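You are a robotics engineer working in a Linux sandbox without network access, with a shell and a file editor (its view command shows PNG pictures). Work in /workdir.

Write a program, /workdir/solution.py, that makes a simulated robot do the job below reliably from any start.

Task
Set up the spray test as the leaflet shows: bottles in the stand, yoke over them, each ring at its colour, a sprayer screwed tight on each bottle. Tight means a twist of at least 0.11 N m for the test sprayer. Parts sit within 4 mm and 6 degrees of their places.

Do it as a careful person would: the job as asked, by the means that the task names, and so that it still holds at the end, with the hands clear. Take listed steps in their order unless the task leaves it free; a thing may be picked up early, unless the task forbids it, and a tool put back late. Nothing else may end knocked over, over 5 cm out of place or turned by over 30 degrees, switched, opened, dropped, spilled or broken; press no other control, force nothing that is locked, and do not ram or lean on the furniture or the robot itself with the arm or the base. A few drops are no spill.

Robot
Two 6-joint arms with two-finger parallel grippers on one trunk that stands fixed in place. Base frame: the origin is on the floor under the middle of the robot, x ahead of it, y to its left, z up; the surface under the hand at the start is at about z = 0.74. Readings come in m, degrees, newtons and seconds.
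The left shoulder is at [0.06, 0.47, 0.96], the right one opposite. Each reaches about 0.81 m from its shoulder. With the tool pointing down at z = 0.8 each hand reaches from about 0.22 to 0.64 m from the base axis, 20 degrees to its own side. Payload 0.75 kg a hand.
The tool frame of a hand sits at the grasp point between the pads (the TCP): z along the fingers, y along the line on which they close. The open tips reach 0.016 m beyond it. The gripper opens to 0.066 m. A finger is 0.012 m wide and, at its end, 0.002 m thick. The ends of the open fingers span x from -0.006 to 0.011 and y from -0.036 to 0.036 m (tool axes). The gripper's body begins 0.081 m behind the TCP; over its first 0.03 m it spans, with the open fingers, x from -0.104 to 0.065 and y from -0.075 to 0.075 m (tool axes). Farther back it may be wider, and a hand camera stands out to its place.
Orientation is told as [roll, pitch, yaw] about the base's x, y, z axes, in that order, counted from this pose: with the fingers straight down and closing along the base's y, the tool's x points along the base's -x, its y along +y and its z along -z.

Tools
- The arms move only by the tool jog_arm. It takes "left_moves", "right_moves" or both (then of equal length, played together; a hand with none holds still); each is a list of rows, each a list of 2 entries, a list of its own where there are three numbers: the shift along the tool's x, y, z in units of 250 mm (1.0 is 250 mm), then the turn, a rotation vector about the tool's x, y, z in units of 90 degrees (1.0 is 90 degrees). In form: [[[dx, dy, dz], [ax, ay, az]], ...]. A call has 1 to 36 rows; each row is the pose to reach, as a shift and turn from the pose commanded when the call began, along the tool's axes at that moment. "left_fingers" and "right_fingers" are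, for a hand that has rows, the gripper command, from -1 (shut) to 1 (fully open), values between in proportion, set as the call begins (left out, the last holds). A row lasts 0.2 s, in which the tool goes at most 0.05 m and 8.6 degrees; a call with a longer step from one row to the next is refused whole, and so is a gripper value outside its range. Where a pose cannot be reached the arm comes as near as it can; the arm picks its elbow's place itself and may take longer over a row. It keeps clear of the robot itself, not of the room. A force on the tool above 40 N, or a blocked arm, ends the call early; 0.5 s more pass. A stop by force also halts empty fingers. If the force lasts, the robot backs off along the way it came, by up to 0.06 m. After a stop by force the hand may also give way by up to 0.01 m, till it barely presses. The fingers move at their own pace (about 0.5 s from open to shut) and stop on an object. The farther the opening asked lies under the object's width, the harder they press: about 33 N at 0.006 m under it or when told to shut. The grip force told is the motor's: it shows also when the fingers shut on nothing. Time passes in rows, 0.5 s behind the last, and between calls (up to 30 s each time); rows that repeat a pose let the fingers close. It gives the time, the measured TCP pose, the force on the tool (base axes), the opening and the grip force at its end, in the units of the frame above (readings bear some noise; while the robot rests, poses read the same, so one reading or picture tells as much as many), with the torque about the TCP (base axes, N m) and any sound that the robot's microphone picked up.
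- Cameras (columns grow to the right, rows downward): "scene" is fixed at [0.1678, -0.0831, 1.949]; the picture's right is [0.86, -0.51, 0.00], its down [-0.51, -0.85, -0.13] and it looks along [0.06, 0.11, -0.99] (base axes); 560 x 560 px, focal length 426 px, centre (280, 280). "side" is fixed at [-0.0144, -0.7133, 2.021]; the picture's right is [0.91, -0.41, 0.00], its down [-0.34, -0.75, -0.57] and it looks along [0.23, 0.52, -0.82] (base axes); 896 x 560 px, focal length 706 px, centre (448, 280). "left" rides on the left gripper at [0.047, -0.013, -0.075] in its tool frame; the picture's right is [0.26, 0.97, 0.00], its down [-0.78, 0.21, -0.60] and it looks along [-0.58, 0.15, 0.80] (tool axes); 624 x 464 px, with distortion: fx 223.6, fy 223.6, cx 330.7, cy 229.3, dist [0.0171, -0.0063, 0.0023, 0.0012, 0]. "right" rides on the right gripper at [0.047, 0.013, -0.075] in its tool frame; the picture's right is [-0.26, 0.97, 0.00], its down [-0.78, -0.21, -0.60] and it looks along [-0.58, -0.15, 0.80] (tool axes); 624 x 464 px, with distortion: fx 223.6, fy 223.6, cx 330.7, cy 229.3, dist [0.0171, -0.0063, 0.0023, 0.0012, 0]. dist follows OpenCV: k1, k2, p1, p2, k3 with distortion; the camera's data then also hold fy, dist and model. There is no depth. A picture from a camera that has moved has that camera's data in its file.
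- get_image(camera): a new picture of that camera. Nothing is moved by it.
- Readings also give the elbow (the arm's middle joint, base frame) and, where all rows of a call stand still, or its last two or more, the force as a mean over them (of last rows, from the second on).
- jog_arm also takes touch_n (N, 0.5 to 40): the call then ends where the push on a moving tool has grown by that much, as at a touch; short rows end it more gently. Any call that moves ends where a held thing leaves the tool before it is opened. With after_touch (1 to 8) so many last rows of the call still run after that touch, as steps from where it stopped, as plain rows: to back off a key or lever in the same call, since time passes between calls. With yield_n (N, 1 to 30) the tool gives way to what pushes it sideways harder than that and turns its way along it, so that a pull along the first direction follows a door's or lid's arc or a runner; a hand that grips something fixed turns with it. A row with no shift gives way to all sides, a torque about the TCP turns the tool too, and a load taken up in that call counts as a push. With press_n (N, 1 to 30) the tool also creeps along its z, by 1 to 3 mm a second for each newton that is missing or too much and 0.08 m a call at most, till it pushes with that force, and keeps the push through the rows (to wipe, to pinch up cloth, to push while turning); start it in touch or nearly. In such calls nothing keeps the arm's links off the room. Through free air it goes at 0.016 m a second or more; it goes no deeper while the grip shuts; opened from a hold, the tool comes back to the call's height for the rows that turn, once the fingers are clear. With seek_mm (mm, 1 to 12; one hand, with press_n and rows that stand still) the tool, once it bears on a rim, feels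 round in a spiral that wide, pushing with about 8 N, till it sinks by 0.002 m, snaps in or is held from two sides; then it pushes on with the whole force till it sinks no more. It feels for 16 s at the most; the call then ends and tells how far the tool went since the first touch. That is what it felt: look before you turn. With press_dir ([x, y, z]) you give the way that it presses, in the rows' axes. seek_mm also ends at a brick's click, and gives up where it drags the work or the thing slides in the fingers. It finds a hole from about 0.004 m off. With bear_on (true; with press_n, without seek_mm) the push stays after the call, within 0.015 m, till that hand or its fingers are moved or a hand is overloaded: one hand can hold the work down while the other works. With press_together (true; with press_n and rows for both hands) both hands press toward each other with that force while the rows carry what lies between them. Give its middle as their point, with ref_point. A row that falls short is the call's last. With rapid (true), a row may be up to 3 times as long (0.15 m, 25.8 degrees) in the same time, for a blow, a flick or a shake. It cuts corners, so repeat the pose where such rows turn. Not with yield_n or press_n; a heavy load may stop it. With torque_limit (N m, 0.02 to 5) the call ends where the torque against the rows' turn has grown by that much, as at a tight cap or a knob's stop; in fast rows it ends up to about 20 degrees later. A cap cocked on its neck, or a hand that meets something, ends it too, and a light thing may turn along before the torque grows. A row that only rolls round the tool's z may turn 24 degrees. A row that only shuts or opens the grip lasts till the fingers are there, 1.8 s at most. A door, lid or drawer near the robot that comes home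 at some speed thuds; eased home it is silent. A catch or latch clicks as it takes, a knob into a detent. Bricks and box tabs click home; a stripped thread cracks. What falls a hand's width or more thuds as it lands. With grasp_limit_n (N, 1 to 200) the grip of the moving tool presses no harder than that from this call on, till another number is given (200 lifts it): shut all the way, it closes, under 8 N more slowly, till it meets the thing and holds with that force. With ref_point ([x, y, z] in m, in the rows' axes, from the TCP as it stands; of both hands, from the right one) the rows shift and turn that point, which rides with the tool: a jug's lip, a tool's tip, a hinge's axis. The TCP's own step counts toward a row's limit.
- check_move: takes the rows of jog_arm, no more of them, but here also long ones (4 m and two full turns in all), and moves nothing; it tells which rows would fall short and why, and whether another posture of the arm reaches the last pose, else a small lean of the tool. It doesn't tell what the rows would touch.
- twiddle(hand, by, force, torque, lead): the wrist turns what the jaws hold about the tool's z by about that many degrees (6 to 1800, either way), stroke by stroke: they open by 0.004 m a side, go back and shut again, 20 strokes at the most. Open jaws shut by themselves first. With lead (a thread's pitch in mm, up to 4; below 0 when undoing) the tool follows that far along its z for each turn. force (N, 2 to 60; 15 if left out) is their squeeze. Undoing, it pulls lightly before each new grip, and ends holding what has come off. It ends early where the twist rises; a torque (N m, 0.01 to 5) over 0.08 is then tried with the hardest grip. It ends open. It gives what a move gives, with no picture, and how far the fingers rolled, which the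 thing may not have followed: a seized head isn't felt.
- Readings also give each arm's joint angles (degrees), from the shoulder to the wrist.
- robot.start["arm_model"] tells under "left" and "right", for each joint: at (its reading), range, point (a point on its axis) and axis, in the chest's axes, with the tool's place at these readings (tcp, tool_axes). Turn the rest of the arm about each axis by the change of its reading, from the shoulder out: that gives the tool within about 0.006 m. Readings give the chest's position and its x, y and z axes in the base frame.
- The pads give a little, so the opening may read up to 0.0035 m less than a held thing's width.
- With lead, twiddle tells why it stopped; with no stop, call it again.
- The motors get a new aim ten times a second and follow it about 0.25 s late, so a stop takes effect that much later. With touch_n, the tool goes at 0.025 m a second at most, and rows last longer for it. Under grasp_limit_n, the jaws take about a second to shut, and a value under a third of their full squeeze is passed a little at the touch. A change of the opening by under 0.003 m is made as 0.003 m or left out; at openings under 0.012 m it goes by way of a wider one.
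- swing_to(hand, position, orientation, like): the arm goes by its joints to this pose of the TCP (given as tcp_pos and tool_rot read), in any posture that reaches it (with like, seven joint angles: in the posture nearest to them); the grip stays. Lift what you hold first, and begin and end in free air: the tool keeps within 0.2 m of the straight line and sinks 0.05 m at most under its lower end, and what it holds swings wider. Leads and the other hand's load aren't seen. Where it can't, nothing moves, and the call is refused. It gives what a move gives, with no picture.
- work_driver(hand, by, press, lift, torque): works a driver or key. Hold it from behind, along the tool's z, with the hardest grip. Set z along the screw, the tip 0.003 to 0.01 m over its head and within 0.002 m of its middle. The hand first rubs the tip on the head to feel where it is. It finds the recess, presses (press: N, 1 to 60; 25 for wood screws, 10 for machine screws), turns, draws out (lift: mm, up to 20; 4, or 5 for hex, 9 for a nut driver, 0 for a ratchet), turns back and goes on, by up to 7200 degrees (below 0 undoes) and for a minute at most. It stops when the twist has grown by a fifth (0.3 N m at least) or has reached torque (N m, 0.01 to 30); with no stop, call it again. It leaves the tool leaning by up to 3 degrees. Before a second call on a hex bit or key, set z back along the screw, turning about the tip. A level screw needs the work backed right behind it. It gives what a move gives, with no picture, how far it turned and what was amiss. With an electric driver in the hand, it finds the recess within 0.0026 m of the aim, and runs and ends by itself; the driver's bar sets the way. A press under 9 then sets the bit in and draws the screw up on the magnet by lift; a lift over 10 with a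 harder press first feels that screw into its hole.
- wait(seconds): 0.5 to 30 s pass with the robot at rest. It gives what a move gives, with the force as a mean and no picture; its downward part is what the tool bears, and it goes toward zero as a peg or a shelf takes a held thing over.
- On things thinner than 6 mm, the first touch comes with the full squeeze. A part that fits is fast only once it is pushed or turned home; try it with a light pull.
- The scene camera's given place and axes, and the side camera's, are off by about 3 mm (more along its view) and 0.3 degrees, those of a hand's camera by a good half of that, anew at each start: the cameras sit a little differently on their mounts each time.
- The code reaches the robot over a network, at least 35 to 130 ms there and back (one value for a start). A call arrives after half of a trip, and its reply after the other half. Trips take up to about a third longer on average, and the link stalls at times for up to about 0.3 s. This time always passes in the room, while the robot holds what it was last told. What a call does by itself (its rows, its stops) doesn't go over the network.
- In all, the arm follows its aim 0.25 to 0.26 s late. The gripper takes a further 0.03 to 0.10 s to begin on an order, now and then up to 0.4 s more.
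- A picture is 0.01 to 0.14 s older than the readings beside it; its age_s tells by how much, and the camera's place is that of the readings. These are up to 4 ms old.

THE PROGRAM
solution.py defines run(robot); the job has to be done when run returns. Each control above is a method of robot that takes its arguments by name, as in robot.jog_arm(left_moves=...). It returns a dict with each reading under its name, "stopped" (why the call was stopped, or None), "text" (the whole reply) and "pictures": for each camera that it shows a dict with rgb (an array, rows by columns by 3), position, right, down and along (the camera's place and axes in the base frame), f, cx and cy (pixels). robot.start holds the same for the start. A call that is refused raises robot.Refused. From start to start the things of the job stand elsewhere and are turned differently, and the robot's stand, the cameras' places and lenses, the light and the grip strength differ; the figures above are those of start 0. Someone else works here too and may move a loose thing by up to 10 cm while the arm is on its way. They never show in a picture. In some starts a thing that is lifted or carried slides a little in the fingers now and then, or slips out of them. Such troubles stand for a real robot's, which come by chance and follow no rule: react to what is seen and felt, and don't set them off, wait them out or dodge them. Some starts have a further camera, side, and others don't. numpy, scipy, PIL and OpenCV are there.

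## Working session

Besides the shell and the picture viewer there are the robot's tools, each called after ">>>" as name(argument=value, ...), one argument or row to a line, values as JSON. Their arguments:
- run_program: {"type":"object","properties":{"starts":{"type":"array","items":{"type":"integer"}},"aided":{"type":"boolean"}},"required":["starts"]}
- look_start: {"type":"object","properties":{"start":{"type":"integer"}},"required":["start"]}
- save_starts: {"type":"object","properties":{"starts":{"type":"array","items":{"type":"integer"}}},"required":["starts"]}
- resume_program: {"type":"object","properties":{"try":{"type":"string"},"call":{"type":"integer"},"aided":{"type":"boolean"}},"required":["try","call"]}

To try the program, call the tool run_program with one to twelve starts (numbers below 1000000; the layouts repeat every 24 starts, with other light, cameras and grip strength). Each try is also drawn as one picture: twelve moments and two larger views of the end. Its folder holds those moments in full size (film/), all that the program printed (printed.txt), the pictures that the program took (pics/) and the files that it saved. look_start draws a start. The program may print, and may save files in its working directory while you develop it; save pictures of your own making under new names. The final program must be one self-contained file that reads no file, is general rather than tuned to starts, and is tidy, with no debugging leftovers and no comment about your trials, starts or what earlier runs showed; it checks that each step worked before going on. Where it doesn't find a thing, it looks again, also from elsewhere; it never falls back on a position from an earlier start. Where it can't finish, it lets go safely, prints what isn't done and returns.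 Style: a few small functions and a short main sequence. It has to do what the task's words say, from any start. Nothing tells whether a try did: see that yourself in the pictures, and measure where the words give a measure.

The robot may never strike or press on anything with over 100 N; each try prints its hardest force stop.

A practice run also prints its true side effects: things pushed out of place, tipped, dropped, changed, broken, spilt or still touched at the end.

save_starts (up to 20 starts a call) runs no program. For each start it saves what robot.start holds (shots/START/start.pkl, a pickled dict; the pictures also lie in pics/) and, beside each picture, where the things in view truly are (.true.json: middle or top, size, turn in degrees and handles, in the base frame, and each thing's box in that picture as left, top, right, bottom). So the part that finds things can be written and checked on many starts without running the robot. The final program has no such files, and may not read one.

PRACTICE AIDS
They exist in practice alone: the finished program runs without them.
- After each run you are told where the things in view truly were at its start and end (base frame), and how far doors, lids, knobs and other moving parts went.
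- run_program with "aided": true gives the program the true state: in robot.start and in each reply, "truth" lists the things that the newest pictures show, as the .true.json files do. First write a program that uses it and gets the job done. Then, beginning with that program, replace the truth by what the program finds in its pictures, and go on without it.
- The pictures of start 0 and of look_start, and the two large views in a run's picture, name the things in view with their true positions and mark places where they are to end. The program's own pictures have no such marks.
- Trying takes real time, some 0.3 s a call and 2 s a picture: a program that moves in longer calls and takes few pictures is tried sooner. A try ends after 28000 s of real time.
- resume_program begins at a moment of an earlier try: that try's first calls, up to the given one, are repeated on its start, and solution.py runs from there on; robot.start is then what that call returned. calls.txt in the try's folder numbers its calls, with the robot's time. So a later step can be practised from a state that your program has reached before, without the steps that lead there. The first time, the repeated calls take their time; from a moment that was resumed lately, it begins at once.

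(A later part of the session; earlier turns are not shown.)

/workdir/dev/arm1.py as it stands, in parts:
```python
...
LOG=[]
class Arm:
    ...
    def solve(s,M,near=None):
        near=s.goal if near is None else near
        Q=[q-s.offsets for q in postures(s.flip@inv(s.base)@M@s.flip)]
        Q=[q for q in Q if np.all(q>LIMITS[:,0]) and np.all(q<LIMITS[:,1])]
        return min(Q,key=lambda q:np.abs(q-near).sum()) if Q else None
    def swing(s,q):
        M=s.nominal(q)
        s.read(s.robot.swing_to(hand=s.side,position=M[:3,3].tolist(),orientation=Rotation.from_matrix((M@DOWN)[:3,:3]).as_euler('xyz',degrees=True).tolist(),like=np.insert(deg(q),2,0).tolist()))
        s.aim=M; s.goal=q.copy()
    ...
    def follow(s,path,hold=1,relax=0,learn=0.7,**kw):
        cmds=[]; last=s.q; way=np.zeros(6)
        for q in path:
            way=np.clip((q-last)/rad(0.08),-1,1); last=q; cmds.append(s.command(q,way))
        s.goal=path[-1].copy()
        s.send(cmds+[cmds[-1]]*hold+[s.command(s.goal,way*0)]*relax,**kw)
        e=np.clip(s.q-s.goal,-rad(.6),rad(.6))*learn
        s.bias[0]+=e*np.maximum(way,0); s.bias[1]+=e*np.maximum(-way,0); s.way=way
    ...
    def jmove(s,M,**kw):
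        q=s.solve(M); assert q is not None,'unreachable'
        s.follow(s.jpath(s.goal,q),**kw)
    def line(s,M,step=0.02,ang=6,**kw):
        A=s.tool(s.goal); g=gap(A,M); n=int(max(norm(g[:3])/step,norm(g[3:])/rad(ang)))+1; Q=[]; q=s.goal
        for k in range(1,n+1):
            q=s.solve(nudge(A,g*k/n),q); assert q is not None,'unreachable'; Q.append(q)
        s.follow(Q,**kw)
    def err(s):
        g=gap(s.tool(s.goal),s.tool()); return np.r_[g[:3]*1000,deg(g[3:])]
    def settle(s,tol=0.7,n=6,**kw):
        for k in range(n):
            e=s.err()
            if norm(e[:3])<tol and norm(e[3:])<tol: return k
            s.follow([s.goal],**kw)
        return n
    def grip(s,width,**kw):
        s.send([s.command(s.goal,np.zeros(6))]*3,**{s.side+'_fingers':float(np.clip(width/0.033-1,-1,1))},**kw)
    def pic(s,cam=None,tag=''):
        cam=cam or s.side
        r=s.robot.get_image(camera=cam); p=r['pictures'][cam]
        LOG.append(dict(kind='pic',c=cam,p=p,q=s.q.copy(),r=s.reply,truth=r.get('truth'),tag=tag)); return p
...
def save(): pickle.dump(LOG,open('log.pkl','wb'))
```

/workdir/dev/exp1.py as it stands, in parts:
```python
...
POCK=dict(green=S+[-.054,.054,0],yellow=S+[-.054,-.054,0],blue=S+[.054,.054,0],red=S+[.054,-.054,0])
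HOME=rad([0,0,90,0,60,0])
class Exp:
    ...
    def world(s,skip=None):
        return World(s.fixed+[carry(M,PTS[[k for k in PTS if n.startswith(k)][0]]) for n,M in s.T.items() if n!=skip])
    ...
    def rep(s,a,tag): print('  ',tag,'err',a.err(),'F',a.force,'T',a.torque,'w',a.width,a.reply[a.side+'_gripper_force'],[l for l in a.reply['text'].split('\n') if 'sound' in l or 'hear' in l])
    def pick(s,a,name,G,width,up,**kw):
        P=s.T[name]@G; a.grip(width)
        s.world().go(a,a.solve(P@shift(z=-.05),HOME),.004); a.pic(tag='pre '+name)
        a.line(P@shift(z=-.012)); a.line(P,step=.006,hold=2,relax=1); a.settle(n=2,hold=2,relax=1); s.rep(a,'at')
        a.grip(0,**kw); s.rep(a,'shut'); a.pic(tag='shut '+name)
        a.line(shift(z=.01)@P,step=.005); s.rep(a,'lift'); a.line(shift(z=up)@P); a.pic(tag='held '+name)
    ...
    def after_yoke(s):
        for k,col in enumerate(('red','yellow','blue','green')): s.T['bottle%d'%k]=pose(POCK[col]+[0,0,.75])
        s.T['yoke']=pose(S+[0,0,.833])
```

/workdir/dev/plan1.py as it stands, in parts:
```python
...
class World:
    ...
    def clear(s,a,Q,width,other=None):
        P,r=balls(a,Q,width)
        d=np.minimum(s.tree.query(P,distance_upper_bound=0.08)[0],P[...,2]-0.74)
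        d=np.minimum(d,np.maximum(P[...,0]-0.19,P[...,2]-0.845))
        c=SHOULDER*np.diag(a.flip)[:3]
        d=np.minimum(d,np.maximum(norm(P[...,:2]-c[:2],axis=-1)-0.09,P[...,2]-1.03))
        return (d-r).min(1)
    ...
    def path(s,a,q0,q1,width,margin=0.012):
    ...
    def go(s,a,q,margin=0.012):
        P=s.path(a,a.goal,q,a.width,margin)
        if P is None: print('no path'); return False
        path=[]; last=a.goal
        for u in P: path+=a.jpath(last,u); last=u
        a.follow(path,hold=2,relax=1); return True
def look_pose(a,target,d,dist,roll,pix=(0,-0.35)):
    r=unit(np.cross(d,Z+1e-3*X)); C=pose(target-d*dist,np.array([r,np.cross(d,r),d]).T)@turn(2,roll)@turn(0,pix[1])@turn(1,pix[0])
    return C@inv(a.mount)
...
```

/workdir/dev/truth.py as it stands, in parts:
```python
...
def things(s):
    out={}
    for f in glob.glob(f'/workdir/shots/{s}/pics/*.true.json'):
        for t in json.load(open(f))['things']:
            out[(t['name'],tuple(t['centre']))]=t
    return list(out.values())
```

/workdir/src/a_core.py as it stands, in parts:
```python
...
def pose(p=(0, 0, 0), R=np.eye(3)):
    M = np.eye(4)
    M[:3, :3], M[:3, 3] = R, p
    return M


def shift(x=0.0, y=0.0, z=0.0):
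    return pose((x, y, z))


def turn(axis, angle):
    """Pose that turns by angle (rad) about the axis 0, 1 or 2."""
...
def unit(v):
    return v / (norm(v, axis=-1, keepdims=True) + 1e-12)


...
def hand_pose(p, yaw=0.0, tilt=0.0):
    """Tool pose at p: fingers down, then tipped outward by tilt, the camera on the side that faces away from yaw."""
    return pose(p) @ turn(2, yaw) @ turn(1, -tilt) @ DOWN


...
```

```bash
cd /workdir; cat src/a_core.py; cat dev/arm1.py
```

```text
import itertools

import cv2
import numpy as np
from scipy.spatial import ConvexHull
from scipy.spatial.transform import Rotation

cv2.setNumThreads(1)
rad, deg, norm = np.radians, np.degrees, np.linalg.norm
X, Y, Z = np.eye(3)


# ---------------------------------------------------------------- poses

def pose(p=(0, 0, 0), R=np.eye(3)):
    M = np.eye(4)
    M[:3, :3], M[:3, 3] = R, p
    return M


def shift(x=0.0, y=0.0, z=0.0):
    return pose((x, y, z))


def turn(axis, angle):
    """Pose that turns by angle (rad) about the axis 0, 1 or 2."""
    M = np.eye(4)
    i, j = (axis + 1) % 3, (axis + 2) % 3
    M[i, i] = M[j, j] = np.cos(angle)
    M[j, i] = np.sin(angle)
    M[i, j] = -M[j, i]
    return M


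def inv(M):
    return pose(-M[:3, :3].T @ M[:3, 3], M[:3, :3].T)


def twist(v):
    """Pose from a shift and a rotation vector."""
    return pose(v[:3], cv2.Rodrigues(np.array(v[3:6], float))[0])


def gap(A, B):
    """Shift and rotation vector, in world axes, that take pose A to pose B."""
    return np.r_[B[:3, 3] - A[:3, 3], Rotation.from_matrix(B[:3, :3] @ A[:3, :3].T).as_rotvec()]


def nudge(M, v):
    """The pose M shifted and turned about its own origin, in world axes."""
    return pose(M[:3, 3] + v[:3], twist(v)[:3, :3] @ M[:3, :3])


def carry(M, points):
    return np.asarray(points) @ M[:3, :3].T + M[:3, 3]


def unit(v):
    return v / (norm(v, axis=-1, keepdims=True) + 1e-12)


def wrap(angle, period=2 * np.pi):
    return (angle + period / 2) % period - period / 2


def heading(M):
    return np.arctan2(M[1, 0], M[0, 0])


def lean(M):
    return np.arccos(np.clip(M[2, 2], -1, 1))


DOWN = turn(1, np.pi)


def hand_pose(p, yaw=0.0, tilt=0.0):
    """Tool pose at p: fingers down, then tipped outward by tilt, the camera on the side that faces away from yaw."""
    return pose(p) @ turn(2, yaw) @ turn(1, -tilt) @ DOWN


# ---------------------------------------------------------------- arms

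SHOULDER = np.array([0.06, -0.47, 0.96])
UPPER_ARM, CROOK, FOREARM, HAND = 0.30585, rad(11.227), 0.3, 0.1997
LIMITS = rad([[-170, 170], [-100, 66], [CROOK * 57.3 + 17, 172], [-170, 170], [-100, 121], [-171, 171]])
MIRROR = np.diag([1.0, -1, 1, 1])
AXES = (2, 1, 1, 0, 1, 0)
LINKS = (pose(SHOULDER), np.eye(4), shift(UPPER_ARM * np.sin(CROOK), 0, UPPER_ARM * np.cos(CROOK)) @ turn(1, -np.pi / 2),
         shift(FOREARM), np.eye(4), np.eye(4))
FLANGE = shift(HAND) @ turn(1, np.pi / 2)
CAMERA = pose((0.0472, 0.0124, -0.0757), Rotation.from_matrix(
    [[-0.2560, -0.7753, -0.5774], [0.9667, -0.2053, -0.1529], [0, -0.5973, 0.8020]]).as_matrix())


def chain(q):
    """Joint frames and the tool frame of the right arm; the left one is its mirror image."""
    M, frames = np.eye(4), []
    for link, axis, angle in zip(LINKS, AXES, q):
        M = M @ link @ turn(axis, angle)
        frames.append(M)
    return frames + [M @ FLANGE]


def postures(M):
    """The right arm's joint angles for a tool pose, one set for each way of the wrist."""
    R = M[:3, :3] @ FLANGE[:3, :3].T
    w = M[:3, 3] - R[:, 0] * HAND - SHOULDER
    c = (w @ w - UPPER_ARM ** 2 - FOREARM ** 2) / (2 * UPPER_ARM * FOREARM)
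    if abs(c) > 1:
        return []
    bend = np.arccos(c)
    waist = np.arctan2(w[1], w[0])
    shoulder = (np.arctan2(np.hypot(w[0], w[1]), w[2]) - CROOK
                - np.arctan2(FOREARM * np.sin(bend), UPPER_ARM + FOREARM * np.cos(bend)))
    W = (turn(2, waist) @ turn(1, shoulder + bend + CROOK - np.pi / 2))[:3, :3].T @ R
    a, b, c = np.arctan2(W[1, 0], -W[2, 0]), np.arccos(np.clip(W[0, 0], -1, 1)), np.arctan2(W[0, 1], W[0, 2])
    return [np.array([waist, shoulder, bend + CROOK, *wrist])
            for wrist in ((a, b, c), (wrap(a + np.pi), -b, wrap(c + np.pi)))]


def friction_band(q):
    """Middle and half width of the band in which joint friction leaves the reading, counted from the command."""
    frames = chain(q)
    upper, fore = np.sin(q[1] + CROOK), np.cos(q[1] + q[2] - np.pi / 2)
    along = frames[6][:3, 2]
    out = along @ frames[0][:3, 0]
    roll, pitch = (np.cross(along, -Z) @ frames[k][:3, AXES[k]] for k in (3, 4))
    rising = np.array([-0.22, -0.28 + 0.42 * upper + 0.21 * fore + 0.15 * out, -0.97 + 0.9 * fore,
                       -0.16 + 0.75 * roll, -0.21 + 0.3 * pitch, -0.33])
    falling = np.array([0.18, 1.55 + 1.74 * upper + 0.1 * fore + 0.12 * out, 0.23 + 0.63 * fore,
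                        0.13 + 0.75 * roll, 0.21 + 0.3 * pitch, 0.2])
    return rad(rising + falling) / 2, rad(falling - rising) / 2
import sys,pickle; sys.path.insert(0,'/workdir/src')
from a_core import *
np.set_printoptions(precision=2,suppress=True,linewidth=170)
LOG=[]
class Arm:
    def __init__(s,robot,side):
        s.robot,s.side=robot,side
        s.flip=MIRROR if side=='left' else np.eye(4)
        s.offsets=np.zeros(6); s.base=np.eye(4)
        s.mount=s.flip@CAMERA@(np.diag([-1.,1,1,1]) if side=='left' else np.eye(4))
        s.bias=np.zeros((2,6)); s.read(robot.start); s.aim=s.nominal(s.q); s.goal=s.q.copy()
    def nominal(s,q): return s.flip@chain(q)[6]@s.flip
    def tool(s,q=None): return s.base@s.nominal((s.q if q is None else q)+s.offsets)
    def jac(s,q):
        F=chain(q); p=F[6][:3,3]
        return np.array([np.r_[np.cross(f[:3,a],p-f[:3,3]),f[:3,a]] for f,a in zip(F,AXES)]).T
    def read(s,r):
        s.reply=r; h=s.side
        q=rad(np.delete(r[h+'_joint angles'],2))
        M=pose(r[h+'_tcp_pos'],Rotation.from_euler('xyz',r[h+'_tool_rot'],degrees=True).as_matrix())@DOWN
        w=np.array([10,10,10,1,1,1.]); J=s.jac(q)*w[:,None]; e=gap(chain(q)[6],s.flip@M@s.flip)*w
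        s.q=q+np.linalg.solve(J.T@J+0.5*np.eye(6),J.T@e)
        s.width=r[h+'_gripper_width']; s.force=np.array(r[h+'_ft_force']); s.torque=np.array(r[h+'_ft_torque'])
    def solve(s,M,near=None):
        near=s.goal if near is None else near
        Q=[q-s.offsets for q in postures(s.flip@inv(s.base)@M@s.flip)]
        Q=[q for q in Q if np.all(q>LIMITS[:,0]) and np.all(q<LIMITS[:,1])]
        return min(Q,key=lambda q:np.abs(q-near).sum()) if Q else None
    def swing(s,q):
        M=s.nominal(q)
        s.read(s.robot.swing_to(hand=s.side,position=M[:3,3].tolist(),orientation=Rotation.from_matrix((M@DOWN)[:3,:3]).as_euler('xyz',degrees=True).tolist(),like=np.insert(deg(q),2,0).tolist()))
        s.aim=M; s.goal=q.copy()
    def send(s,cmds,**kw):
        Ms=[]; last=s.aim
        for c in cmds:
            M=s.nominal(c); g=gap(last,M); n=int(max(norm(g[:3])/0.048,norm(g[3:])/rad(8.4)))+1
            Ms+=[nudge(last,g*k/n) for k in range(1,n+1)]; last=M
        for i in range(0,len(Ms),36):
            rows=[gap(np.eye(4),inv(s.aim)@M) for M in Ms[i:i+36]]
            s.read(s.robot.jog_arm(**{s.side+'_moves':[[(g[:3]/0.25).tolist(),(g[3:]/rad(90)).tolist()] for g in rows]},**kw))
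            s.aim=Ms[i:i+36][-1]
            LOG.append(dict(kind='jog',h=s.side,q=s.q.copy(),c=cmds[-1].copy(),goal=s.goal.copy(),r=s.reply,kw=kw))
            if s.reply['stopped'] or 'out of reach' in s.reply['text']: print('STOP',s.reply['stopped'],[l for l in s.reply['text'].split('\n') if 'reach' in l]); s.aim=s.nominal(s.q-friction_band(s.q)[0]); s.goal=s.q.copy(); return
    def command(s,q,way):
        mid,half=friction_band(q)
        return q-mid+way*half-(s.bias[0]*(1+way)+s.bias[1]*(1-way))/2
    def follow(s,path,hold=1,relax=0,learn=0.7,**kw):
        cmds=[]; last=s.q; way=np.zeros(6)
        for q in path:
            way=np.clip((q-last)/rad(0.08),-1,1); last=q; cmds.append(s.command(q,way))
        s.goal=path[-1].copy()
        s.send(cmds+[cmds[-1]]*hold+[s.command(s.goal,way*0)]*relax,**kw)
        e=np.clip(s.q-s.goal,-rad(.6),rad(.6))*learn
        s.bias[0]+=e*np.maximum(way,0); s.bias[1]+=e*np.maximum(-way,0); s.way=way
    def jpath(s,q0,q1,step=0.04,ang=8):
        n=1
        while True:
            Q=[q0+(q1-q0)*k/n for k in range(n+1)]; Ms=[s.nominal(q) for q in Q]
            G=[gap(a,b) for a,b in zip(Ms,Ms[1:])]
            r=max(max(norm(g[:3])/step,norm(g[3:])/rad(ang)) for g in G)
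            if r<=1: return Q[1:]
            n=max(n+1,int(n*r))
    def jmove(s,M,**kw):
        q=s.solve(M); assert q is not None,'unreachable'
        s.follow(s.jpath(s.goal,q),**kw)
    def line(s,M,step=0.02,ang=6,**kw):
        A=s.tool(s.goal); g=gap(A,M); n=int(max(norm(g[:3])/step,norm(g[3:])/rad(ang)))+1; Q=[]; q=s.goal
        for k in range(1,n+1):
            q=s.solve(nudge(A,g*k/n),q); assert q is not None,'unreachable'; Q.append(q)
        s.follow(Q,**kw)
    def err(s):
        g=gap(s.tool(s.goal),s.tool()); return np.r_[g[:3]*1000,deg(g[3:])]
    def settle(s,tol=0.7,n=6,**kw):
        for k in range(n):
            e=s.err()
            if norm(e[:3])<tol and norm(e[3:])<tol: return k
            s.follow([s.goal],**kw)
        return n
    def grip(s,width,**kw):
        s.send([s.command(s.goal,np.zeros(6))]*3,**{s.side+'_fingers':float(np.clip(width/0.033-1,-1,1))},**kw)
    def pic(s,cam=None,tag=''):
        cam=cam or s.side
        r=s.robot.get_image(camera=cam); p=r['pictures'][cam]
        LOG.append(dict(kind='pic',c=cam,p=p,q=s.q.copy(),r=s.reply,truth=r.get('truth'),tag=tag)); return p
    def truecal(s,start):
        c=pickle.load(open('/workdir/tmp/calonly.pkl','rb'))[start][s.side]
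        s.offsets,s.base,s.mount=c['dq'],c['B'],c['cam']
def save(): pickle.dump(LOG,open('log.pkl','wb'))
```

```bash
cd /workdir; cat dev/plan1.py; cat dev/exp1.py; cat solution.py
```

```text
from arm1 import *
from scipy.spatial import cKDTree
def chains(Q):
    Q=np.atleast_2d(Q); M=np.broadcast_to(np.eye(4),(len(Q),4,4)); F=[]
    for k,(link,ax) in enumerate(zip(LINKS,AXES)):
        R=np.tile(np.eye(4),(len(Q),1,1)); i,j=(ax+1)%3,(ax+2)%3
        R[:,i,i]=R[:,j,j]=np.cos(Q[:,k]); R[:,j,i]=np.sin(Q[:,k]); R[:,i,j]=-R[:,j,i]
        M=M@link@R; F.append(M)
    return F+[M@FLANGE]
def hand_balls(width):
    B=[]
    for z,x0,x1,y0,y1 in ((14,-4,9,0,3),(10,-5,9,0.3,4.5),(5,-7,10,.8,7),(-2,-9,11,1.5,10),(-12,-13,14,2.3,15),(-25,-18,18,3.4,22),(-42,-25,24,5,28),(-62,-32,32,6,29)):
        r=(y1-y0)/2
        for x in np.linspace(x0+r,x1-r,max(2,int((x1-x0)/(1.6*r)))):
            for s in(-1,1): B.append((x,s*(width*500+y0+r),z,r))
    for y in np.linspace(-60,60,7):
        for x in(-14,12): B.append((x,y,-93,19))
    B+=[(50,13,-83,15),(50,-13,-83,15),(-22,0,-112,24),(5,0,-118,26),(0,0,-145,28),(0,0,-175,40),(-55,0,-122,20),(-80,12,-118,22),(-80,-12,-118,22),(-97,12,-120,22),(-97,-12,-120,22)]
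    return np.array(B)/1000
def balls(a,Q,width):
    F=[a.base@a.flip@f@a.flip for f in chains(np.atleast_2d(Q)+a.offsets)]; H=hand_balls(width)
    P=H[:,:3]@F[6][:,:3,:3].transpose(0,2,1)+F[6][:,None,:3,3]
    e,w=F[2][:,None,:3,3],F[4][:,None,:3,3]; t=np.linspace(0,1,7)[None,:,None]
    return np.concatenate([P,e+(w-e)*t],1),np.r_[H[:,3],np.full(7,0.048)]
def boxpts(lo,hi,step=0.005):
    g=np.stack(np.meshgrid(*[np.linspace(a,b,int((b-a)/step)+2) for a,b in zip(lo,hi)]),-1).reshape(-1,3)
    return g[np.any(np.isclose(g,lo)|np.isclose(g,hi),1)]
class World:
    def __init__(s,pts): s.tree=cKDTree(np.vstack(pts))
    def clear(s,a,Q,width,other=None):
        P,r=balls(a,Q,width)
        d=np.minimum(s.tree.query(P,distance_upper_bound=0.08)[0],P[...,2]-0.74)
        d=np.minimum(d,np.maximum(P[...,0]-0.19,P[...,2]-0.845))
        c=SHOULDER*np.diag(a.flip)[:3]
        d=np.minimum(d,np.maximum(norm(P[...,:2]-c[:2],axis=-1)-0.09,P[...,2]-1.03))
        return (d-r).min(1)
    def free(s,a,q0,q1,width,margin):
        n=int(np.abs((q1-q0)*[.6,.6,.5,.25,.25,.12]).sum()/0.008)+2
        return s.clear(a,np.linspace(q0,q1,n),width).min()>margin
    def path(s,a,q0,q1,width,margin=0.012):
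        rng=np.random.default_rng(0); f=lambda u,v:s.free(a,u,v,width,margin)
        if f(q0,q1): return [q1]
        def ups(q):
            M=a.tool(q); out=[q]
            for d in (.04,.08,.13,.2):
                for D in (shift(z=d)@M,M@shift(z=-d),shift(z=d)@M@shift(z=-d)):
                    u=a.solve(D,q)
                    if u is not None and f(q,u): out.append(u)
            return out
        A,B=ups(q0),ups(q1)
        for u,v in sorted(itertools.product(A,B),key=lambda t:norm(t[0]-q0)+norm(t[0]-t[1])+norm(t[1]-q1)):
            if f(u,v): return [u,v,q1]
        for k in range(30):
            w=(q0+q1)/2; w[1:3]=rad([-15,80])+rng.normal(0,.2,2); w[4]+=rng.normal(0,.3); w=np.clip(w,*LIMITS.T)
            U=[u for u in A if f(u,w)]; V=[v for v in B if f(v,w)]
            if U and V: return [U[0],w,V[0],q1]
    def go(s,a,q,margin=0.012):
        P=s.path(a,a.goal,q,a.width,margin)
        if P is None: print('no path'); return False
        path=[]; last=a.goal
        for u in P: path+=a.jpath(last,u); last=u
        a.follow(path,hold=2,relax=1); return True
def look_pose(a,target,d,dist,roll,pix=(0,-0.35)):
    r=unit(np.cross(d,Z+1e-3*X)); C=pose(target-d*dist,np.array([r,np.cross(d,r),d]).T)@turn(2,roll)@turn(0,pix[1])@turn(1,pix[0])
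    return C@inv(a.mount)
def world9():
    from truth import things
    P=[boxpts((.58,-.22,.74),(.8,.28,1.01),.01),boxpts((.30,-.10,.74),(.48,.16,.772))]+[boxpts((.38,y-.01,.77),(.40,y+.01,.865)) for y in(.131,-.071)]+[boxpts((.395,-.42,.74),(.445,-.13,.85)),boxpts((.37,-.322,.85),(.455,-.285,.92))]
    for t in things(9):
        c=np.array(t['centre']); h=np.array(t['size'])/2
        if t['name']=='leaflet': P.append(boxpts((.56,-.22,.74),(.8,.28,1.01),.02))
        elif 'sprayer' in t['name']:
            if t['tilt']: P.append(boxpts((c[0]-.08,c[1]-.08,.74),(c[0]+.08,c[1]+.08,.80),.01))
        else: P.append(carry(pose(c)@turn(2,rad(t['yaw'])),boxpts(-h,h)))
    return P
from plan1 import *
def cyl(r,z0,z1,step=0.004):
    a=np.linspace(0,2*np.pi,int(2*np.pi*r/step)+4,endpoint=False); z=np.linspace(z0,z1,int((z1-z0)/step)+2)
    return np.array([(r*np.cos(u),r*np.sin(u),v) for u in a for v in z])
PTS=dict(bottle=np.vstack([boxpts((-.022,-.022,0),(.022,.022,.075)),cyl(.0135,.075,.114)]),
  yoke=np.vstack([boxpts((-.082,-.112,0),(.082,.112,.005)),cyl(.01,.005,.04)]),ring=cyl(.0185,0,.01),
  sprayer=np.vstack([cyl(.016,0,.024),cyl(.002,-.095,0),boxpts((-.03,-.014,.024),(.031,.014,.062)),boxpts((.03,-.009,.003),(.045,.009,.053))]))
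S=np.array([.3907,.030,0])
POCK=dict(green=S+[-.054,.054,0],yellow=S+[-.054,-.054,0],blue=S+[.054,.054,0],red=S+[.054,-.054,0])
HOME=rad([0,0,90,0,60,0])
class Exp:
    def __init__(s,robot,start=9):
        s.robot=robot; s.L,s.R=Arm(robot,'left'),Arm(robot,'right'); s.L.truecal(start); s.R.truecal(start)
        s.fixed=[boxpts((.58,-.1,.74),(.8,.35,1.01),.01),boxpts((.304,-.095,.74),(.476,.155,.77))]+[cyl(.009,.77,.845)+[.39,y,0] for y in(.131,-.071)]+[boxpts((.395,-.42,.74),(.445,-.13,.852))]
        s.fixed+=[boxpts((c[0]-.08,c[1]-.04,.74),(c[0]+.08,c[1]+.04,.79),.01) for c in((.413,-.138),(.512,-.255),(.43,-.395))]
        s.T={}
        for k,(x,y,a) in enumerate(((.261,.228,180),(.298,.303,-94),(.257,.374,176),(.355,.538,-4))): s.T['bottle%d'%k]=shift(x,y,.74)@turn(2,rad(a))
        s.T['yoke']=shift(.445,.327,.74)@turn(2,rad(-6))
        for k,p in dict(blue=(.262,-.277),red=(.256,-.108),green=(.313,-.422),yellow=(.335,-.247)).items(): s.T['ring '+k]=shift(*p,.74)
        s.T['sprayer']=shift(.42,-.303,.852)@turn(2,np.pi)
    def world(s,skip=None):
        return World(s.fixed+[carry(M,PTS[[k for k in PTS if n.startswith(k)][0]]) for n,M in s.T.items() if n!=skip])
    def park(s,a): s.world().go(a,a.solve(hand_pose((0.3,0.5 if a is s.L else -0.5,1.1)),HOME))
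    def truth(s,word,near,cam='scene'):
        r=s.robot.get_image(camera=cam); LOG.append(dict(kind='pic',c=cam,p=r['pictures'][cam],q=None,r=r,tag='truth',truth=r['truth']))
        T=[t for t in r['truth'] if word in t['name']]
        if T:
            t=min(T,key=lambda t:norm(np.array(t['centre'])[:2]-near[:2])); print('   truth',t['name'],t['centre'],t['yaw'],t['tilt']); return t
    def choose(s,a,name,goals,z,width,tilts=(0,10,20,30,40,50),yaws=range(0,360,15),up=.04):
        W=s.world(name); best=None
        for t in tilts:
            for y in yaws:
                for f in(0,np.pi):
                    G=hand_pose((0,0,z),rad(y),rad(t))@turn(2,f); P=s.T[name]@G
                    q=a.solve(P,HOME); qu=a.solve(shift(z=up)@P,HOME)
                    if q is None or qu is None: continue
                    c=W.clear(a,[q,qu],width).min()
                    if c<.0005: continue
                    for g in goals:
                        u=a.solve(g@G,HOME); uu=a.solve(shift(z=up)@g@G,HOME)
                        if u is None or uu is None: continue
                        c2=W.clear(a,[u,uu],width).min()
                        cost=t*.03+.3*np.abs(q-u)[3:].sum()+.3*abs(q[5])+.3*abs(u[5])+abs(q[3])+abs(u[3])-min(c,c2,.01)*200
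                        if c2>.0005 and(best is None or cost<best[0]): best=(cost,G,g,t,y,f,c,c2)
        print(name,'grasp',best and best[3:]); return best and best[1:3]
    def rep(s,a,tag): print('  ',tag,'err',a.err(),'F',a.force,'T',a.torque,'w',a.width,a.reply[a.side+'_gripper_force'],[l for l in a.reply['text'].split('\n') if 'sound' in l or 'hear' in l])
    def pick(s,a,name,G,width,up,**kw):
        P=s.T[name]@G; a.grip(width)
        s.world().go(a,a.solve(P@shift(z=-.05),HOME),.004); a.pic(tag='pre '+name)
        a.line(P@shift(z=-.012)); a.line(P,step=.006,hold=2,relax=1); a.settle(n=2,hold=2,relax=1); s.rep(a,'at')
        a.grip(0,**kw); s.rep(a,'shut'); a.pic(tag='shut '+name)
        a.line(shift(z=.01)@P,step=.005); s.rep(a,'lift'); a.line(shift(z=up)@P); a.pic(tag='held '+name)
    def place(s,a,name,G,goal,width,zs,over=-.003):
        P=goal@G; a.jmove(shift(z=zs[0])@P)
        for z in zs[1:]:
            a.line(shift(z=z)@P,step=.008,hold=2,relax=1); s.rep(a,'z %.3f'%z)
            if z==zs[1]: a.settle(n=3,hold=2,relax=1); a.pic(tag='over '+name)
        a.line(shift(z=over)@P,step=.004,hold=2,learn=0); s.rep(a,'press'); a.goal=a.q.copy()
        a.grip(width); s.rep(a,'open'); a.line(a.tool()@shift(z=-.05)); s.T[name]=goal

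    def after_yoke(s):
        for k,col in enumerate(('red','yellow','blue','green')): s.T['bottle%d'%k]=pose(POCK[col]+[0,0,.75])
        s.T['yoke']=pose(S+[0,0,.833])
import sys; sys.path.insert(0,'/workdir/dev')
from exp1 import *
def run(robot):
    robot.start=robot.wait(seconds=.5)
    e=Exp(robot); L,R=e.L,e.R; e.after_yoke()
    assert abs(R.width-.0264)<.002 and abs(R.tool()[2,3]-.906)<.01,(R.width,R.tool())
    def tr(tag=''):
        p=L.pic(tag='watch'); print(tag,[(t['centre'],t['yaw'],t['tilt']) for t in LOG[-1]['truth'] if ('sprayer' in t['name'] or 'bottle' in t['name']) and norm(np.array(t['centre'][:2])-POCK['yellow'][:2])<.02],[l for l in R.reply['text'].split('\n')[19:] if 'chest' not in l and 'allow' not in l])
    try:
        L.swing(L.solve(hand_pose((0.3,0.5,1.1)))); J=[x for x in pickle.load(open('/workdir/runs/013_start9/log.pkl','rb')) if x['kind']=='jog'][-1]; R.aim=R.nominal(J['c'])
        W=e.world(); cand=[]
        for roll in np.arange(0,6.3,.2):
            q=L.solve(look_pose(L,POCK['yellow']+[0,0,.865],unit(np.array([.5,-1,-.25])),.24,roll),HOME)
            if q is not None and W.clear(L,[q],.066)[0]>.01: cand.append(q)
        W.go(L,min(cand,key=lambda q:np.abs(q-HOME).sum()))
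        G=hand_pose((0,0,.050),0); a0=rad(130); g=pose(POCK['yellow']+[0,0,.856])@turn(2,a0)
        g0=pose(POCK['yellow']+[0,0,.856])@turn(2,np.pi)
        for z in (.003,.008,.02):
            R.line(shift(z=z)@g0@G,hold=2,learn=0); e.rep(R,'z %.3f'%z); tr()
        for z in (.02,.012,.006,.002):
            R.line(shift(z=z)@g@G,hold=2); e.rep(R,'z %.3f'%z)
        R.grip(.05); tr('released'); R.grip(0); tr('regripped')
        for z in (.005,.012,.03):
            R.line(shift(z=z)@g@G,hold=2,learn=0); e.rep(R,'z %.3f'%z); tr()
        for z in (.012,.004,0.001):
            R.line(shift(z=z)@g@G,hold=2,learn=0); e.rep(R,'z %.3f'%z)
        R.grip(.05); R.line(shift(z=.05)@g@G); R.grip(0); tr('left alone')
        def crank(a,z=0): return hand_pose(POCK['yellow']+[.038*np.cos(a),.038*np.sin(a),.856+.040+z],rad(58),rad(25))@shift(z=-.014)
        a=a0+rad(35); R.jmove(crank(a,.04)); R.line(crank(a))
        for k in range(30):
            n=6 if k<7 else 1
            R.follow([R.solve(crank(a-rad(10 if n>1 else 5)*i)) for i in range(1,n+1)],hold=2,learn=0); a-=rad(10 if n>1 else 5)*n
            t=np.array([np.sin(a),-np.cos(a),0]); print('a %.0f turned %.0f lag %.1f F %.1f'%(deg(a),deg(a0-a),-R.err()[:3]@t,-R.force@t),end=' '); tr()
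            if -R.err()[:3]@t>7: break
        R.line(crank(a+rad(25))); R.line(crank(a+rad(25),.05)); tr('end')
    finally: save()
```

```bash
cd /workdir; cat > solution.py <<'EOF'
import sys; sys.path.insert(0,'/workdir/dev')
from exp1 import *
def run(robot):
    robot.start=robot.wait(seconds=.5)
    e=Exp(robot); L,R=e.L,e.R; e.after_yoke()
    def tr(tag=''):
        p=L.pic(tag='watch'); print(tag,[(t['centre'],t['yaw'],t['tilt']) for t in LOG[-1]['truth'] if ('sprayer' in t['name'] or 'bottle' in t['name']) and norm(np.array(t['centre'][:2])-POCK['yellow'][:2])<.02],[l for l in R.reply['text'].split('\n')[19:] if 'chest' not in l and 'allow' not in l])
    try:
        L.swing(L.solve(hand_pose((0.3,0.5,1.1)))); R.swing(R.solve(hand_pose((0.3,-0.4,1.1))))
        W=e.world(); cand=[]
        for roll in np.arange(0,6.3,.2):
            q=L.solve(look_pose(L,POCK['yellow']+[0,0,.865],unit(np.array([.5,-1,-.25])),.24,roll),HOME)
            if q is not None and W.clear(L,[q],.066)[0]>.01: cand.append(q)
        W.go(L,min(cand,key=lambda q:np.abs(q-HOME).sum()))
        G=hand_pose((0,0,.050),np.pi); a0=rad(235); g=pose(POCK['yellow']+[0,0,.856])@turn(2,a0)
        e.pick(R,'sprayer',G,.05,.115)
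        R.jmove(shift(z=.115)@g@G); R.settle(n=2,hold=2,relax=1)
        for z in (.09,.03,.02,.012,.008):
            R.line(shift(z=z)@g@G,hold=2,step=.008); e.rep(R,'z %.3f'%z)
        tr('held')
        R.grip(.05); tr('released')
        R.line(shift(z=.05)@g@G); R.grip(0); tr('left alone')
        def crank(a,z=0): return hand_pose(POCK['yellow']+[.038*np.cos(a),.038*np.sin(a),.856+.040+z],rad(58),rad(25))@shift(z=-.014)
        a=a0+rad(35); R.jmove(crank(a,.04)); R.line(crank(a))
        for k in range(45):
            n=6 if k<6 else 1
            R.follow([R.solve(crank(a-rad(10)*i)) for i in range(1,n+1)],hold=2,learn=0); a-=rad(10)*n
            t=np.array([np.sin(a),-np.cos(a),0]); print('a %.0f turned %.0f lag %.1f F %.1f'%(deg(a),deg(a0-a),-R.err()[:3]@t,-R.force@t),end=' '); tr()
            if -R.err()[:3]@t>7: break
        R.line(crank(a+rad(25))); R.line(crank(a+rad(25),.05)); tr('end')
    finally: save()
EOF
python - <<'EOF'
import sys; sys.path.insert(0,'/workdir/dev')
from truth import things
for t in things(9): print(t)
EOF
cat dev/truth.py dev/meas.py dev/geo.py dev/mont.py
```

```text
{'name': 'neck yoke', 'centre': [0.445, 0.327, 0.76], 'size': [0.224, 0.164, 0.04], 'yaw': -96.0, 'tilt': 0, 'foot_top_z': [0.74, 0.78], 'box': [366, 159, 503, 238]}
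{'name': 'square test bottle', 'centre': [0.355, 0.538, 0.797], 'size': [0.044, 0.044, 0.114], 'yaw': -4.0, 'tilt': 0, 'foot_top_z': [0.74, 0.854], 'box': [534, 187, 611, 240]}
{'name': 'blue lane ring', 'centre': [0.262, -0.277, 0.745], 'size': [0.037, 0.037, 0.01], 'yaw': -71.0, 'tilt': 0, 'foot_top_z': [0.74, 0.75], 'box': [38, -19, 82, 18]}
{'name': 'square test bottle', 'centre': [0.257, 0.374, 0.797], 'size': [0.044, 0.044, 0.114], 'yaw': 176.0, 'tilt': 0, 'foot_top_z': [0.74, 0.854], 'box': [497, 109, 586, 160]}
{'name': 'red lane ring', 'centre': [0.256, -0.108, 0.745], 'size': [0.037, 0.037, 0.01], 'yaw': -117.0, 'tilt': 0, 'foot_top_z': [0.74, 0.75], 'box': [187, 12, 221, 50]}
{'name': 'square test bottle', 'centre': [0.298, 0.303, 0.797], 'size': [0.044, 0.044, 0.114], 'yaw': -94.0, 'tilt': 0, 'foot_top_z': [0.74, 0.854], 'box': [446, 129, 511, 176]}
{'name': 'green lane ring', 'centre': [0.313, -0.422, 0.745], 'size': [0.037, 0.037, 0.01], 'yaw': -84.0, 'tilt': 0, 'foot_top_z': [0.74, 0.75]}
{'name': 'square test bottle', 'centre': [0.261, 0.228, 0.797], 'size': [0.044, 0.044, 0.114], 'yaw': 180.0, 'tilt': 0, 'foot_top_z': [0.74, 0.854], 'box': [416, 86, 480, 134]}
{'name': 'yellow lane ring', 'centre': [0.335, -0.247, 0.745], 'size': [0.037, 0.037, 0.01], 'yaw': -62.0, 'tilt': 0, 'foot_top_z': [0.74, 0.75], 'box': [89, 56, 125, 87]}
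{'name': 'test sprayer', 'centre': [0.413, -0.138, 0.765], 'size': [0.032, 0.076, 0.16], 'yaw': -161.0, 'tilt': 98, 'foot_top_z': [0.736, 0.793], 'box': [152, 94, 211, 159]}
{'name': 'test sprayer', 'centre': [0.512, -0.255, 0.754], 'size': [0.032, 0.076, 0.16], 'yaw': 0.0, 'tilt': 83, 'foot_top_z': [0.728, 0.78], 'box': [92, 139, 141, 154]}
{'name': 'test sprayer', 'centre': [0.413, -0.303, 0.837], 'size': [0.032, 0.076, 0.16], 'yaw': -90.0, 'tilt': 0, 'foot_top_z': [0.757, 0.917], 'box': [-10, 111, 83, 162]}
{'name': 'test sprayer', 'centre': [0.43, -0.395, 0.771], 'size': [0.032, 0.076, 0.16], 'yaw': 11.0, 'tilt': 103, 'foot_top_z': [0.735, 0.806]}
import json,glob
def things(s):
    out={}
    for f in glob.glob(f'/workdir/shots/{s}/pics/*.true.json'):
        for t in json.load(open(f))['things']:
            out[(t['name'],tuple(t['centre']))]=t
    return list(out.values())
from arm1 import *
from geo import *
from mont import mont
class _R: start=pickle.load(open('/workdir/shots/9/start.pkl','rb'))
def views(run,s,tag=None):
    L=pickle.load(open(f'/workdir/runs/{run}_start{s}/log.pkl','rb')); out=[]
    for e in L:
        if e['kind']=='pic' and e['c'] in('left','right') and (tag is None or e['tag']==tag):
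            a=Arm(_R,e['c']); a.truecal(s); p=setpose(e['p'],a.tool(e['q'])@a.mount); p['tag']=e['tag']; p['tool']=a.tool(e['q']); p['truth']=e.get('truth'); out.append(p)
    return out
def rect(p,o,eu,ev,ur,vr,res,step=0.01,gamma=1):
    us=np.arange(ur[0],ur[1],res); vs=np.arange(vr[1],vr[0],-res); U,V=np.meshgrid(us,vs)
    uv=(project(p,np.array(o)+U[...,None]*eu+V[...,None]*ev)-0.5).astype(np.float32)
    im=cv2.remap(p['rgb'],uv[...,0],uv[...,1],cv2.INTER_CUBIC); im=(255*(im/255.)**gamma).astype(np.uint8)
    return grid(im,(ur[0],vr[1]),res,step,(1,-1))
def facing(p,o,ur,vr,res,**k):
    d=unit((np.array(o)-p['position'])*[1,1,0]); return rect(p,o,np.cross(d,Z),Z,ur,vr,res,**k)
def elev(p,o):
    d=p['position']-o; return round(deg(np.arctan2(d[2],norm(d[:2])))),round(deg(np.arctan2(d[1],d[0]))),round(norm(d)*1000)
import numpy as np, cv2, pickle
from PIL import Image
def project(p,X):
    X=np.asarray(X,float)
    R=np.array([p['right'],p['down'],p['along']])
    c=(X-np.array(p['position']))@R.T
    x=c[...,0]/c[...,2]; y=c[...,1]/c[...,2]
    if 'dist' in p:
        k1,k2,p1,p2,k3=p['dist']; r2=x*x+y*y; k=1+k1*r2+k2*r2*r2
        x,y=x*k+2*p1*x*y+p2*(r2+2*x*x), y*k+p1*(r2+2*y*y)+2*p2*x*y
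    return np.stack([p['f']*x+p['cx'],p['f']*y+p['cy']],-1)
def ortho(p,z,x0,x1,y0,y1,res):
    xs=np.arange(x1,x0,-res); ys=np.arange(y1,y0,-res)
    X,Y=np.meshgrid(xs,ys,indexing='ij')
    uv=project(p,np.stack([X,Y,np.full_like(X,z)],-1)).astype(np.float32)-0.5
    return cv2.remap(p['rgb'],uv[...,0],uv[...,1],cv2.INTER_CUBIC)
def setpose(p,P):
    p=dict(p); p['right'],p['down'],p['along'],p['position']=P[:3,0],P[:3,1],P[:3,2],P[:3,3]; return p
def sweep(views,origin,eu,ev,nu,nv,res,maxd=0.45,cosmin=0.3):
    U,V=np.meshgrid(np.arange(nu),np.arange(nv)); X=np.array(origin)+res*(U[...,None]*np.array(eu)+V[...,None]*np.array(ev))
    n=np.cross(ev,eu); out=[]
    for p in views:
        d=p['position']-X.mean((0,1))
        if np.linalg.norm(d)>maxd or abs(d@n)/np.linalg.norm(d)<cosmin: continue
        uv=(project(p,X)-0.5).astype(np.float32)
        c=(X-p['position'])@p['along']; 
        im=cv2.remap(p['rgb'],uv[...,0],uv[...,1],cv2.INTER_CUBIC).astype(np.float16)
        m=cv2.remap(p['mask'],uv[...,0],uv[...,1],cv2.INTER_NEAREST)*(c/np.linalg.norm(X-p['position'],axis=-1)>0.5)
        im[m==0]=np.nan; out.append(im)
    out=np.array(out); return np.vstack([np.nan_to_num(np.nanmedian(out[:,i:i+40].astype(np.float32),0)).astype(np.uint8) for i in range(0,nv,40)])
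def grid(im,origin_uv,res,step=0.01,sign=(1,1)):
    im=im.copy()
    for ax,(o,s) in enumerate(zip(origin_uv,sign)):
        n=im.shape[1-ax]
        for k in range(-200,200):
            i=int(round((k*step-o)*s/res))
            if 0<=i<n:
                col=(255,0,0) if k%5==0 else (0,160,255)
                if ax==0: im[::6,i]=col; cv2.putText(im,'%d'%round(k*step*1000),(i+1,10),0,0.33,(255,0,255))
                else: im[i,::6]=col; cv2.putText(im,'%d'%round(k*step*1000),(0,i-1),0,0.33,(255,0,255))
    return im
def load_views(s):
    V=pickle.load(open(f'/workdir/tmp/cal{s}.pkl','rb'))['views']; out=[]
    M={h:cv2.erode((np.percentile([cv2.cvtColor(p['rgb'],7) for a,p,_ in V if a==h],85,axis=0)>90).astype(np.uint8),np.ones((5,5))) for h in('left','right')}
    for h,p,P in V:
        p=setpose(p,P); p['mask']=M[h]; p['h']=h; out.append(p)
    return out
import sys,pickle,numpy as np,cv2
from PIL import Image
def mont(ims,cols,path):
    h=max(i.shape[0] for i in ims); w=max(i.shape[1] for i in ims)
    rows=(len(ims)+cols-1)//cols
    M=np.zeros((rows*h,cols*w,3),np.uint8)
    for k,i in enumerate(ims):
        M[k//cols*h:k//cols*h+i.shape[0],k%cols*w:k%cols*w+i.shape[1]]=i
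    Image.fromarray(M).save(path)
```

>>> resume_program(
  try="012_start9",
  call=127,
  aided=true,
)

```text
start 9: the program ran to its end; ended at 258 s after 73 calls; force stops 0; side effects: none; picture: runs/019_start9/film.png
truly, at the start (base frame, m): neck yoke middle [0.445, 0.327, 0.76], turned -96.0 degrees; square test bottle middle [0.355, 0.538, 0.797], turned -4.0 degrees; blue lane ring middle [0.262, -0.277, 0.745], turned -71.0 degrees; square test bottle middle [0.257, 0.374, 0.797], turned 176.0 degrees; red lane ring middle [0.256, -0.108, 0.745], turned -117.0 degrees; square test bottle middle [0.298, 0.303, 0.797], turned -94.0 degrees; green lane ring middle [0.313, -0.422, 0.745], turned -84.0 degrees; square test bottle middle [0.261, 0.228, 0.797], turned 180.0 degrees; yellow lane ring middle [0.335, -0.247, 0.745], turned -62.0 degrees; test sprayer middle [0.413, -0.138, 0.765], turned -161.0 degrees; test sprayer middle [0.512, -0.255, 0.754], turned 0.0 degrees; test sprayer middle [0.413, -0.303, 0.837], turned -90.0 degrees; test sprayer middle [0.43, -0.395, 0.771], turned 11.0 degrees
truly, at the end (base frame, m): neck yoke middle [0.391, 0.03, 0.853], turned -90.0 degrees; square test bottle middle [0.337, 0.084, 0.807], turned -90.0 degrees; blue lane ring middle [0.262, -0.277, 0.745], turned -71.0 degrees; square test bottle middle [0.445, 0.085, 0.807], turned 180.0 degrees; red lane ring middle [0.256, -0.108, 0.745], turned -117.0 degrees; square test bottle middle [0.336, -0.024, 0.807], turned -92.0 degrees; green lane ring middle [0.313, -0.422, 0.745], turned -84.0 degrees; square test bottle middle [0.445, -0.024, 0.807], turned 180.0 degrees; yellow lane ring middle [0.335, -0.247, 0.745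], turned -62.0 degrees; test sprayer middle [0.413, -0.138, 0.765], turned -161.0 degrees; test sprayer middle [0.512, -0.255, 0.754], turned 0.0 degrees; test sprayer middle [0.33, -0.02, 0.837], turned -127.0 degrees; test sprayer middle [0.43, -0.395, 0.771], turned 11.0 degrees; leaflet middle [0.669, 0.127, 0.873], turned -85.0 degrees
   z 0.008 err [-0.09  0.1  -0.33  0.05  0.03  0.03] F [-0.2  0.5  1. ] T [-0.11  0.07  0.01] w 0.0264 23.0 []
held [([0.337, -0.025, 0.807], -90.0, 0), ([0.333, -0.029, 0.85], -35.0, 0)] []
released [([0.336, -0.024, 0.807], -90.0, 0), ([0.332, -0.03, 0.841], -35.0, 0)] []
left alone [([0.336, -0.024, 0.807], -90.0, 0), ([0.332, -0.03, 0.841], -35.0, 0)] []
a 210 turned 25 lag 1.5 F 2.0  [([0.335, -0.024, 0.808], -92.0, 2), ([0.327, -0.025, 0.841], -77.0, 2)] []
a 150 turned 85 lag 0.6 F 5.2  [([0.337, -0.023, 0.808], -92.0, 2), ([0.332, -0.017, 0.84], -135.0, 2)] []
a 90 turned 145 lag 4.0 F 3.8  [([0.337, -0.024, 0.808], -90.0, 2), ([0.341, -0.017, 0.84], 159.0, 2)] []
a 30 turned 205 lag 1.1 F 3.0  [([0.337, -0.025, 0.808], -90.0, 2), ([0.344, -0.028, 0.839], 77.0, 2)] []
a -30 turned 265 lag 0.7 F 5.8  [([0.336, -0.026, 0.808], -91.0, 2), ([0.338, -0.034, 0.838], 16.0, 2)] []
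a -90 turned 325 lag 0.3 F 3.2  [([0.335, -0.025, 0.808], -92.0, 2), ([0.331, -0.032, 0.838], -24.0, 2)] []
a -100 turned 335 lag 0.7 F 3.3  [([0.335, -0.025, 0.808], -92.0, 2), ([0.33, -0.032, 0.838], -32.0, 2)] []
a -110 turned 345 lag 0.9 F 2.2  [([0.335, -0.024, 0.808], -92.0, 2), ([0.329, -0.03, 0.838], -38.0, 2)] []
a -120 turned 355 lag 0.4 F 0.8  [([0.335, -0.024, 0.808], -92.0, 2), ([0.329, -0.029, 0.838], -45.0, 2)] []
a -130 turned 365 lag 0.0 F 0.9  [([0.335, -0.023, 0.808], -92.0, 2), ([0.328, -0.027, 0.838], -55.0, 2)] []
a -140 turned 375 lag 1.3 F 2.2  [([0.335, -0.023, 0.808], -92.0, 2), ([0.327, -0.026, 0.838], -64.0, 2)] []
a -150 turned 385 lag 0.9 F 3.0  [([0.335, -0.023, 0.808], -92.0, 2), ([0.327, -0.025, 0.838], -75.0, 2)] []
a -160 turned 395 lag 0.8 F 3.0  [([0.335, -0.023, 0.808], -92.0, 2), ([0.327, -0.023, 0.838], -86.0, 2)] []
a -170 turned 405 lag 0.9 F 4.1  [([0.335, -0.023, 0.808], -92.0, 2), ([0.327, -0.022, 0.838], -95.0, 2)] []
a -180 turned 415 lag 1.3 F 5.1  [([0.336, -0.023, 0.808], -92.0, 2), ([0.329, -0.02, 0.838], -102.0, 2)] []
a -190 turned 425 lag 2.5 F 7.6  [([0.336, -0.023, 0.808], -92.0, 2), ([0.329, -0.019, 0.837], -111.0, 2)] []
a -200 turned 435 lag 3.3 F 9.9  [([0.336, -0.023, 0.808], -92.0, 2), ([0.33, -0.018, 0.837], -119.0, 2)] []
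a -210 turned 445 lag 4.8 F 9.2  [([0.337, -0.023, 0.808], -92.0, 2), ([0.331, -0.017, 0.837], -127.0, 2)] []
a -220 turned 455 lag 9.1 F 21.6  [([0.337, -0.023, 0.808], -93.0, 2), ([0.332, -0.017, 0.838], -127.0, 2)] []
end [([0.336, -0.024, 0.807], -92.0, 0), ([0.33, -0.02, 0.837], -127.0, 0)] []
```

```bash
cd /workdir
ls tmp | head -80; ls runs; cat start0/pics/000_scene.true.json 2>/dev/null | head -50; ls start0/pics
```

```text
a.png
b.png
cal33.pkl
cal57.pkl
cal81.pkl
cal9.pkl
calonly.pkl
ids.pkl
sc0.png
sc1.png
side0.png
003_start6
004_start6
005_start0
005_start1
005_start10
005_start11
005_start2
005_start3
005_start4
005_start5
005_start6
005_start7
005_start8
005_start9
006_start33
006_start57
006_start81
006_start9
007_start10
008_start9
010_start33
010_start57
010_start81
010_start9
011_start57
012_start9
013_start9
014_start9
015_start9
016_start9
017_start9
018_start9
019_start9
000_left.json
000_left.png
000_right.json
000_right.png
000_scene.json
000_scene.png
000_side.json
000_side.png
```

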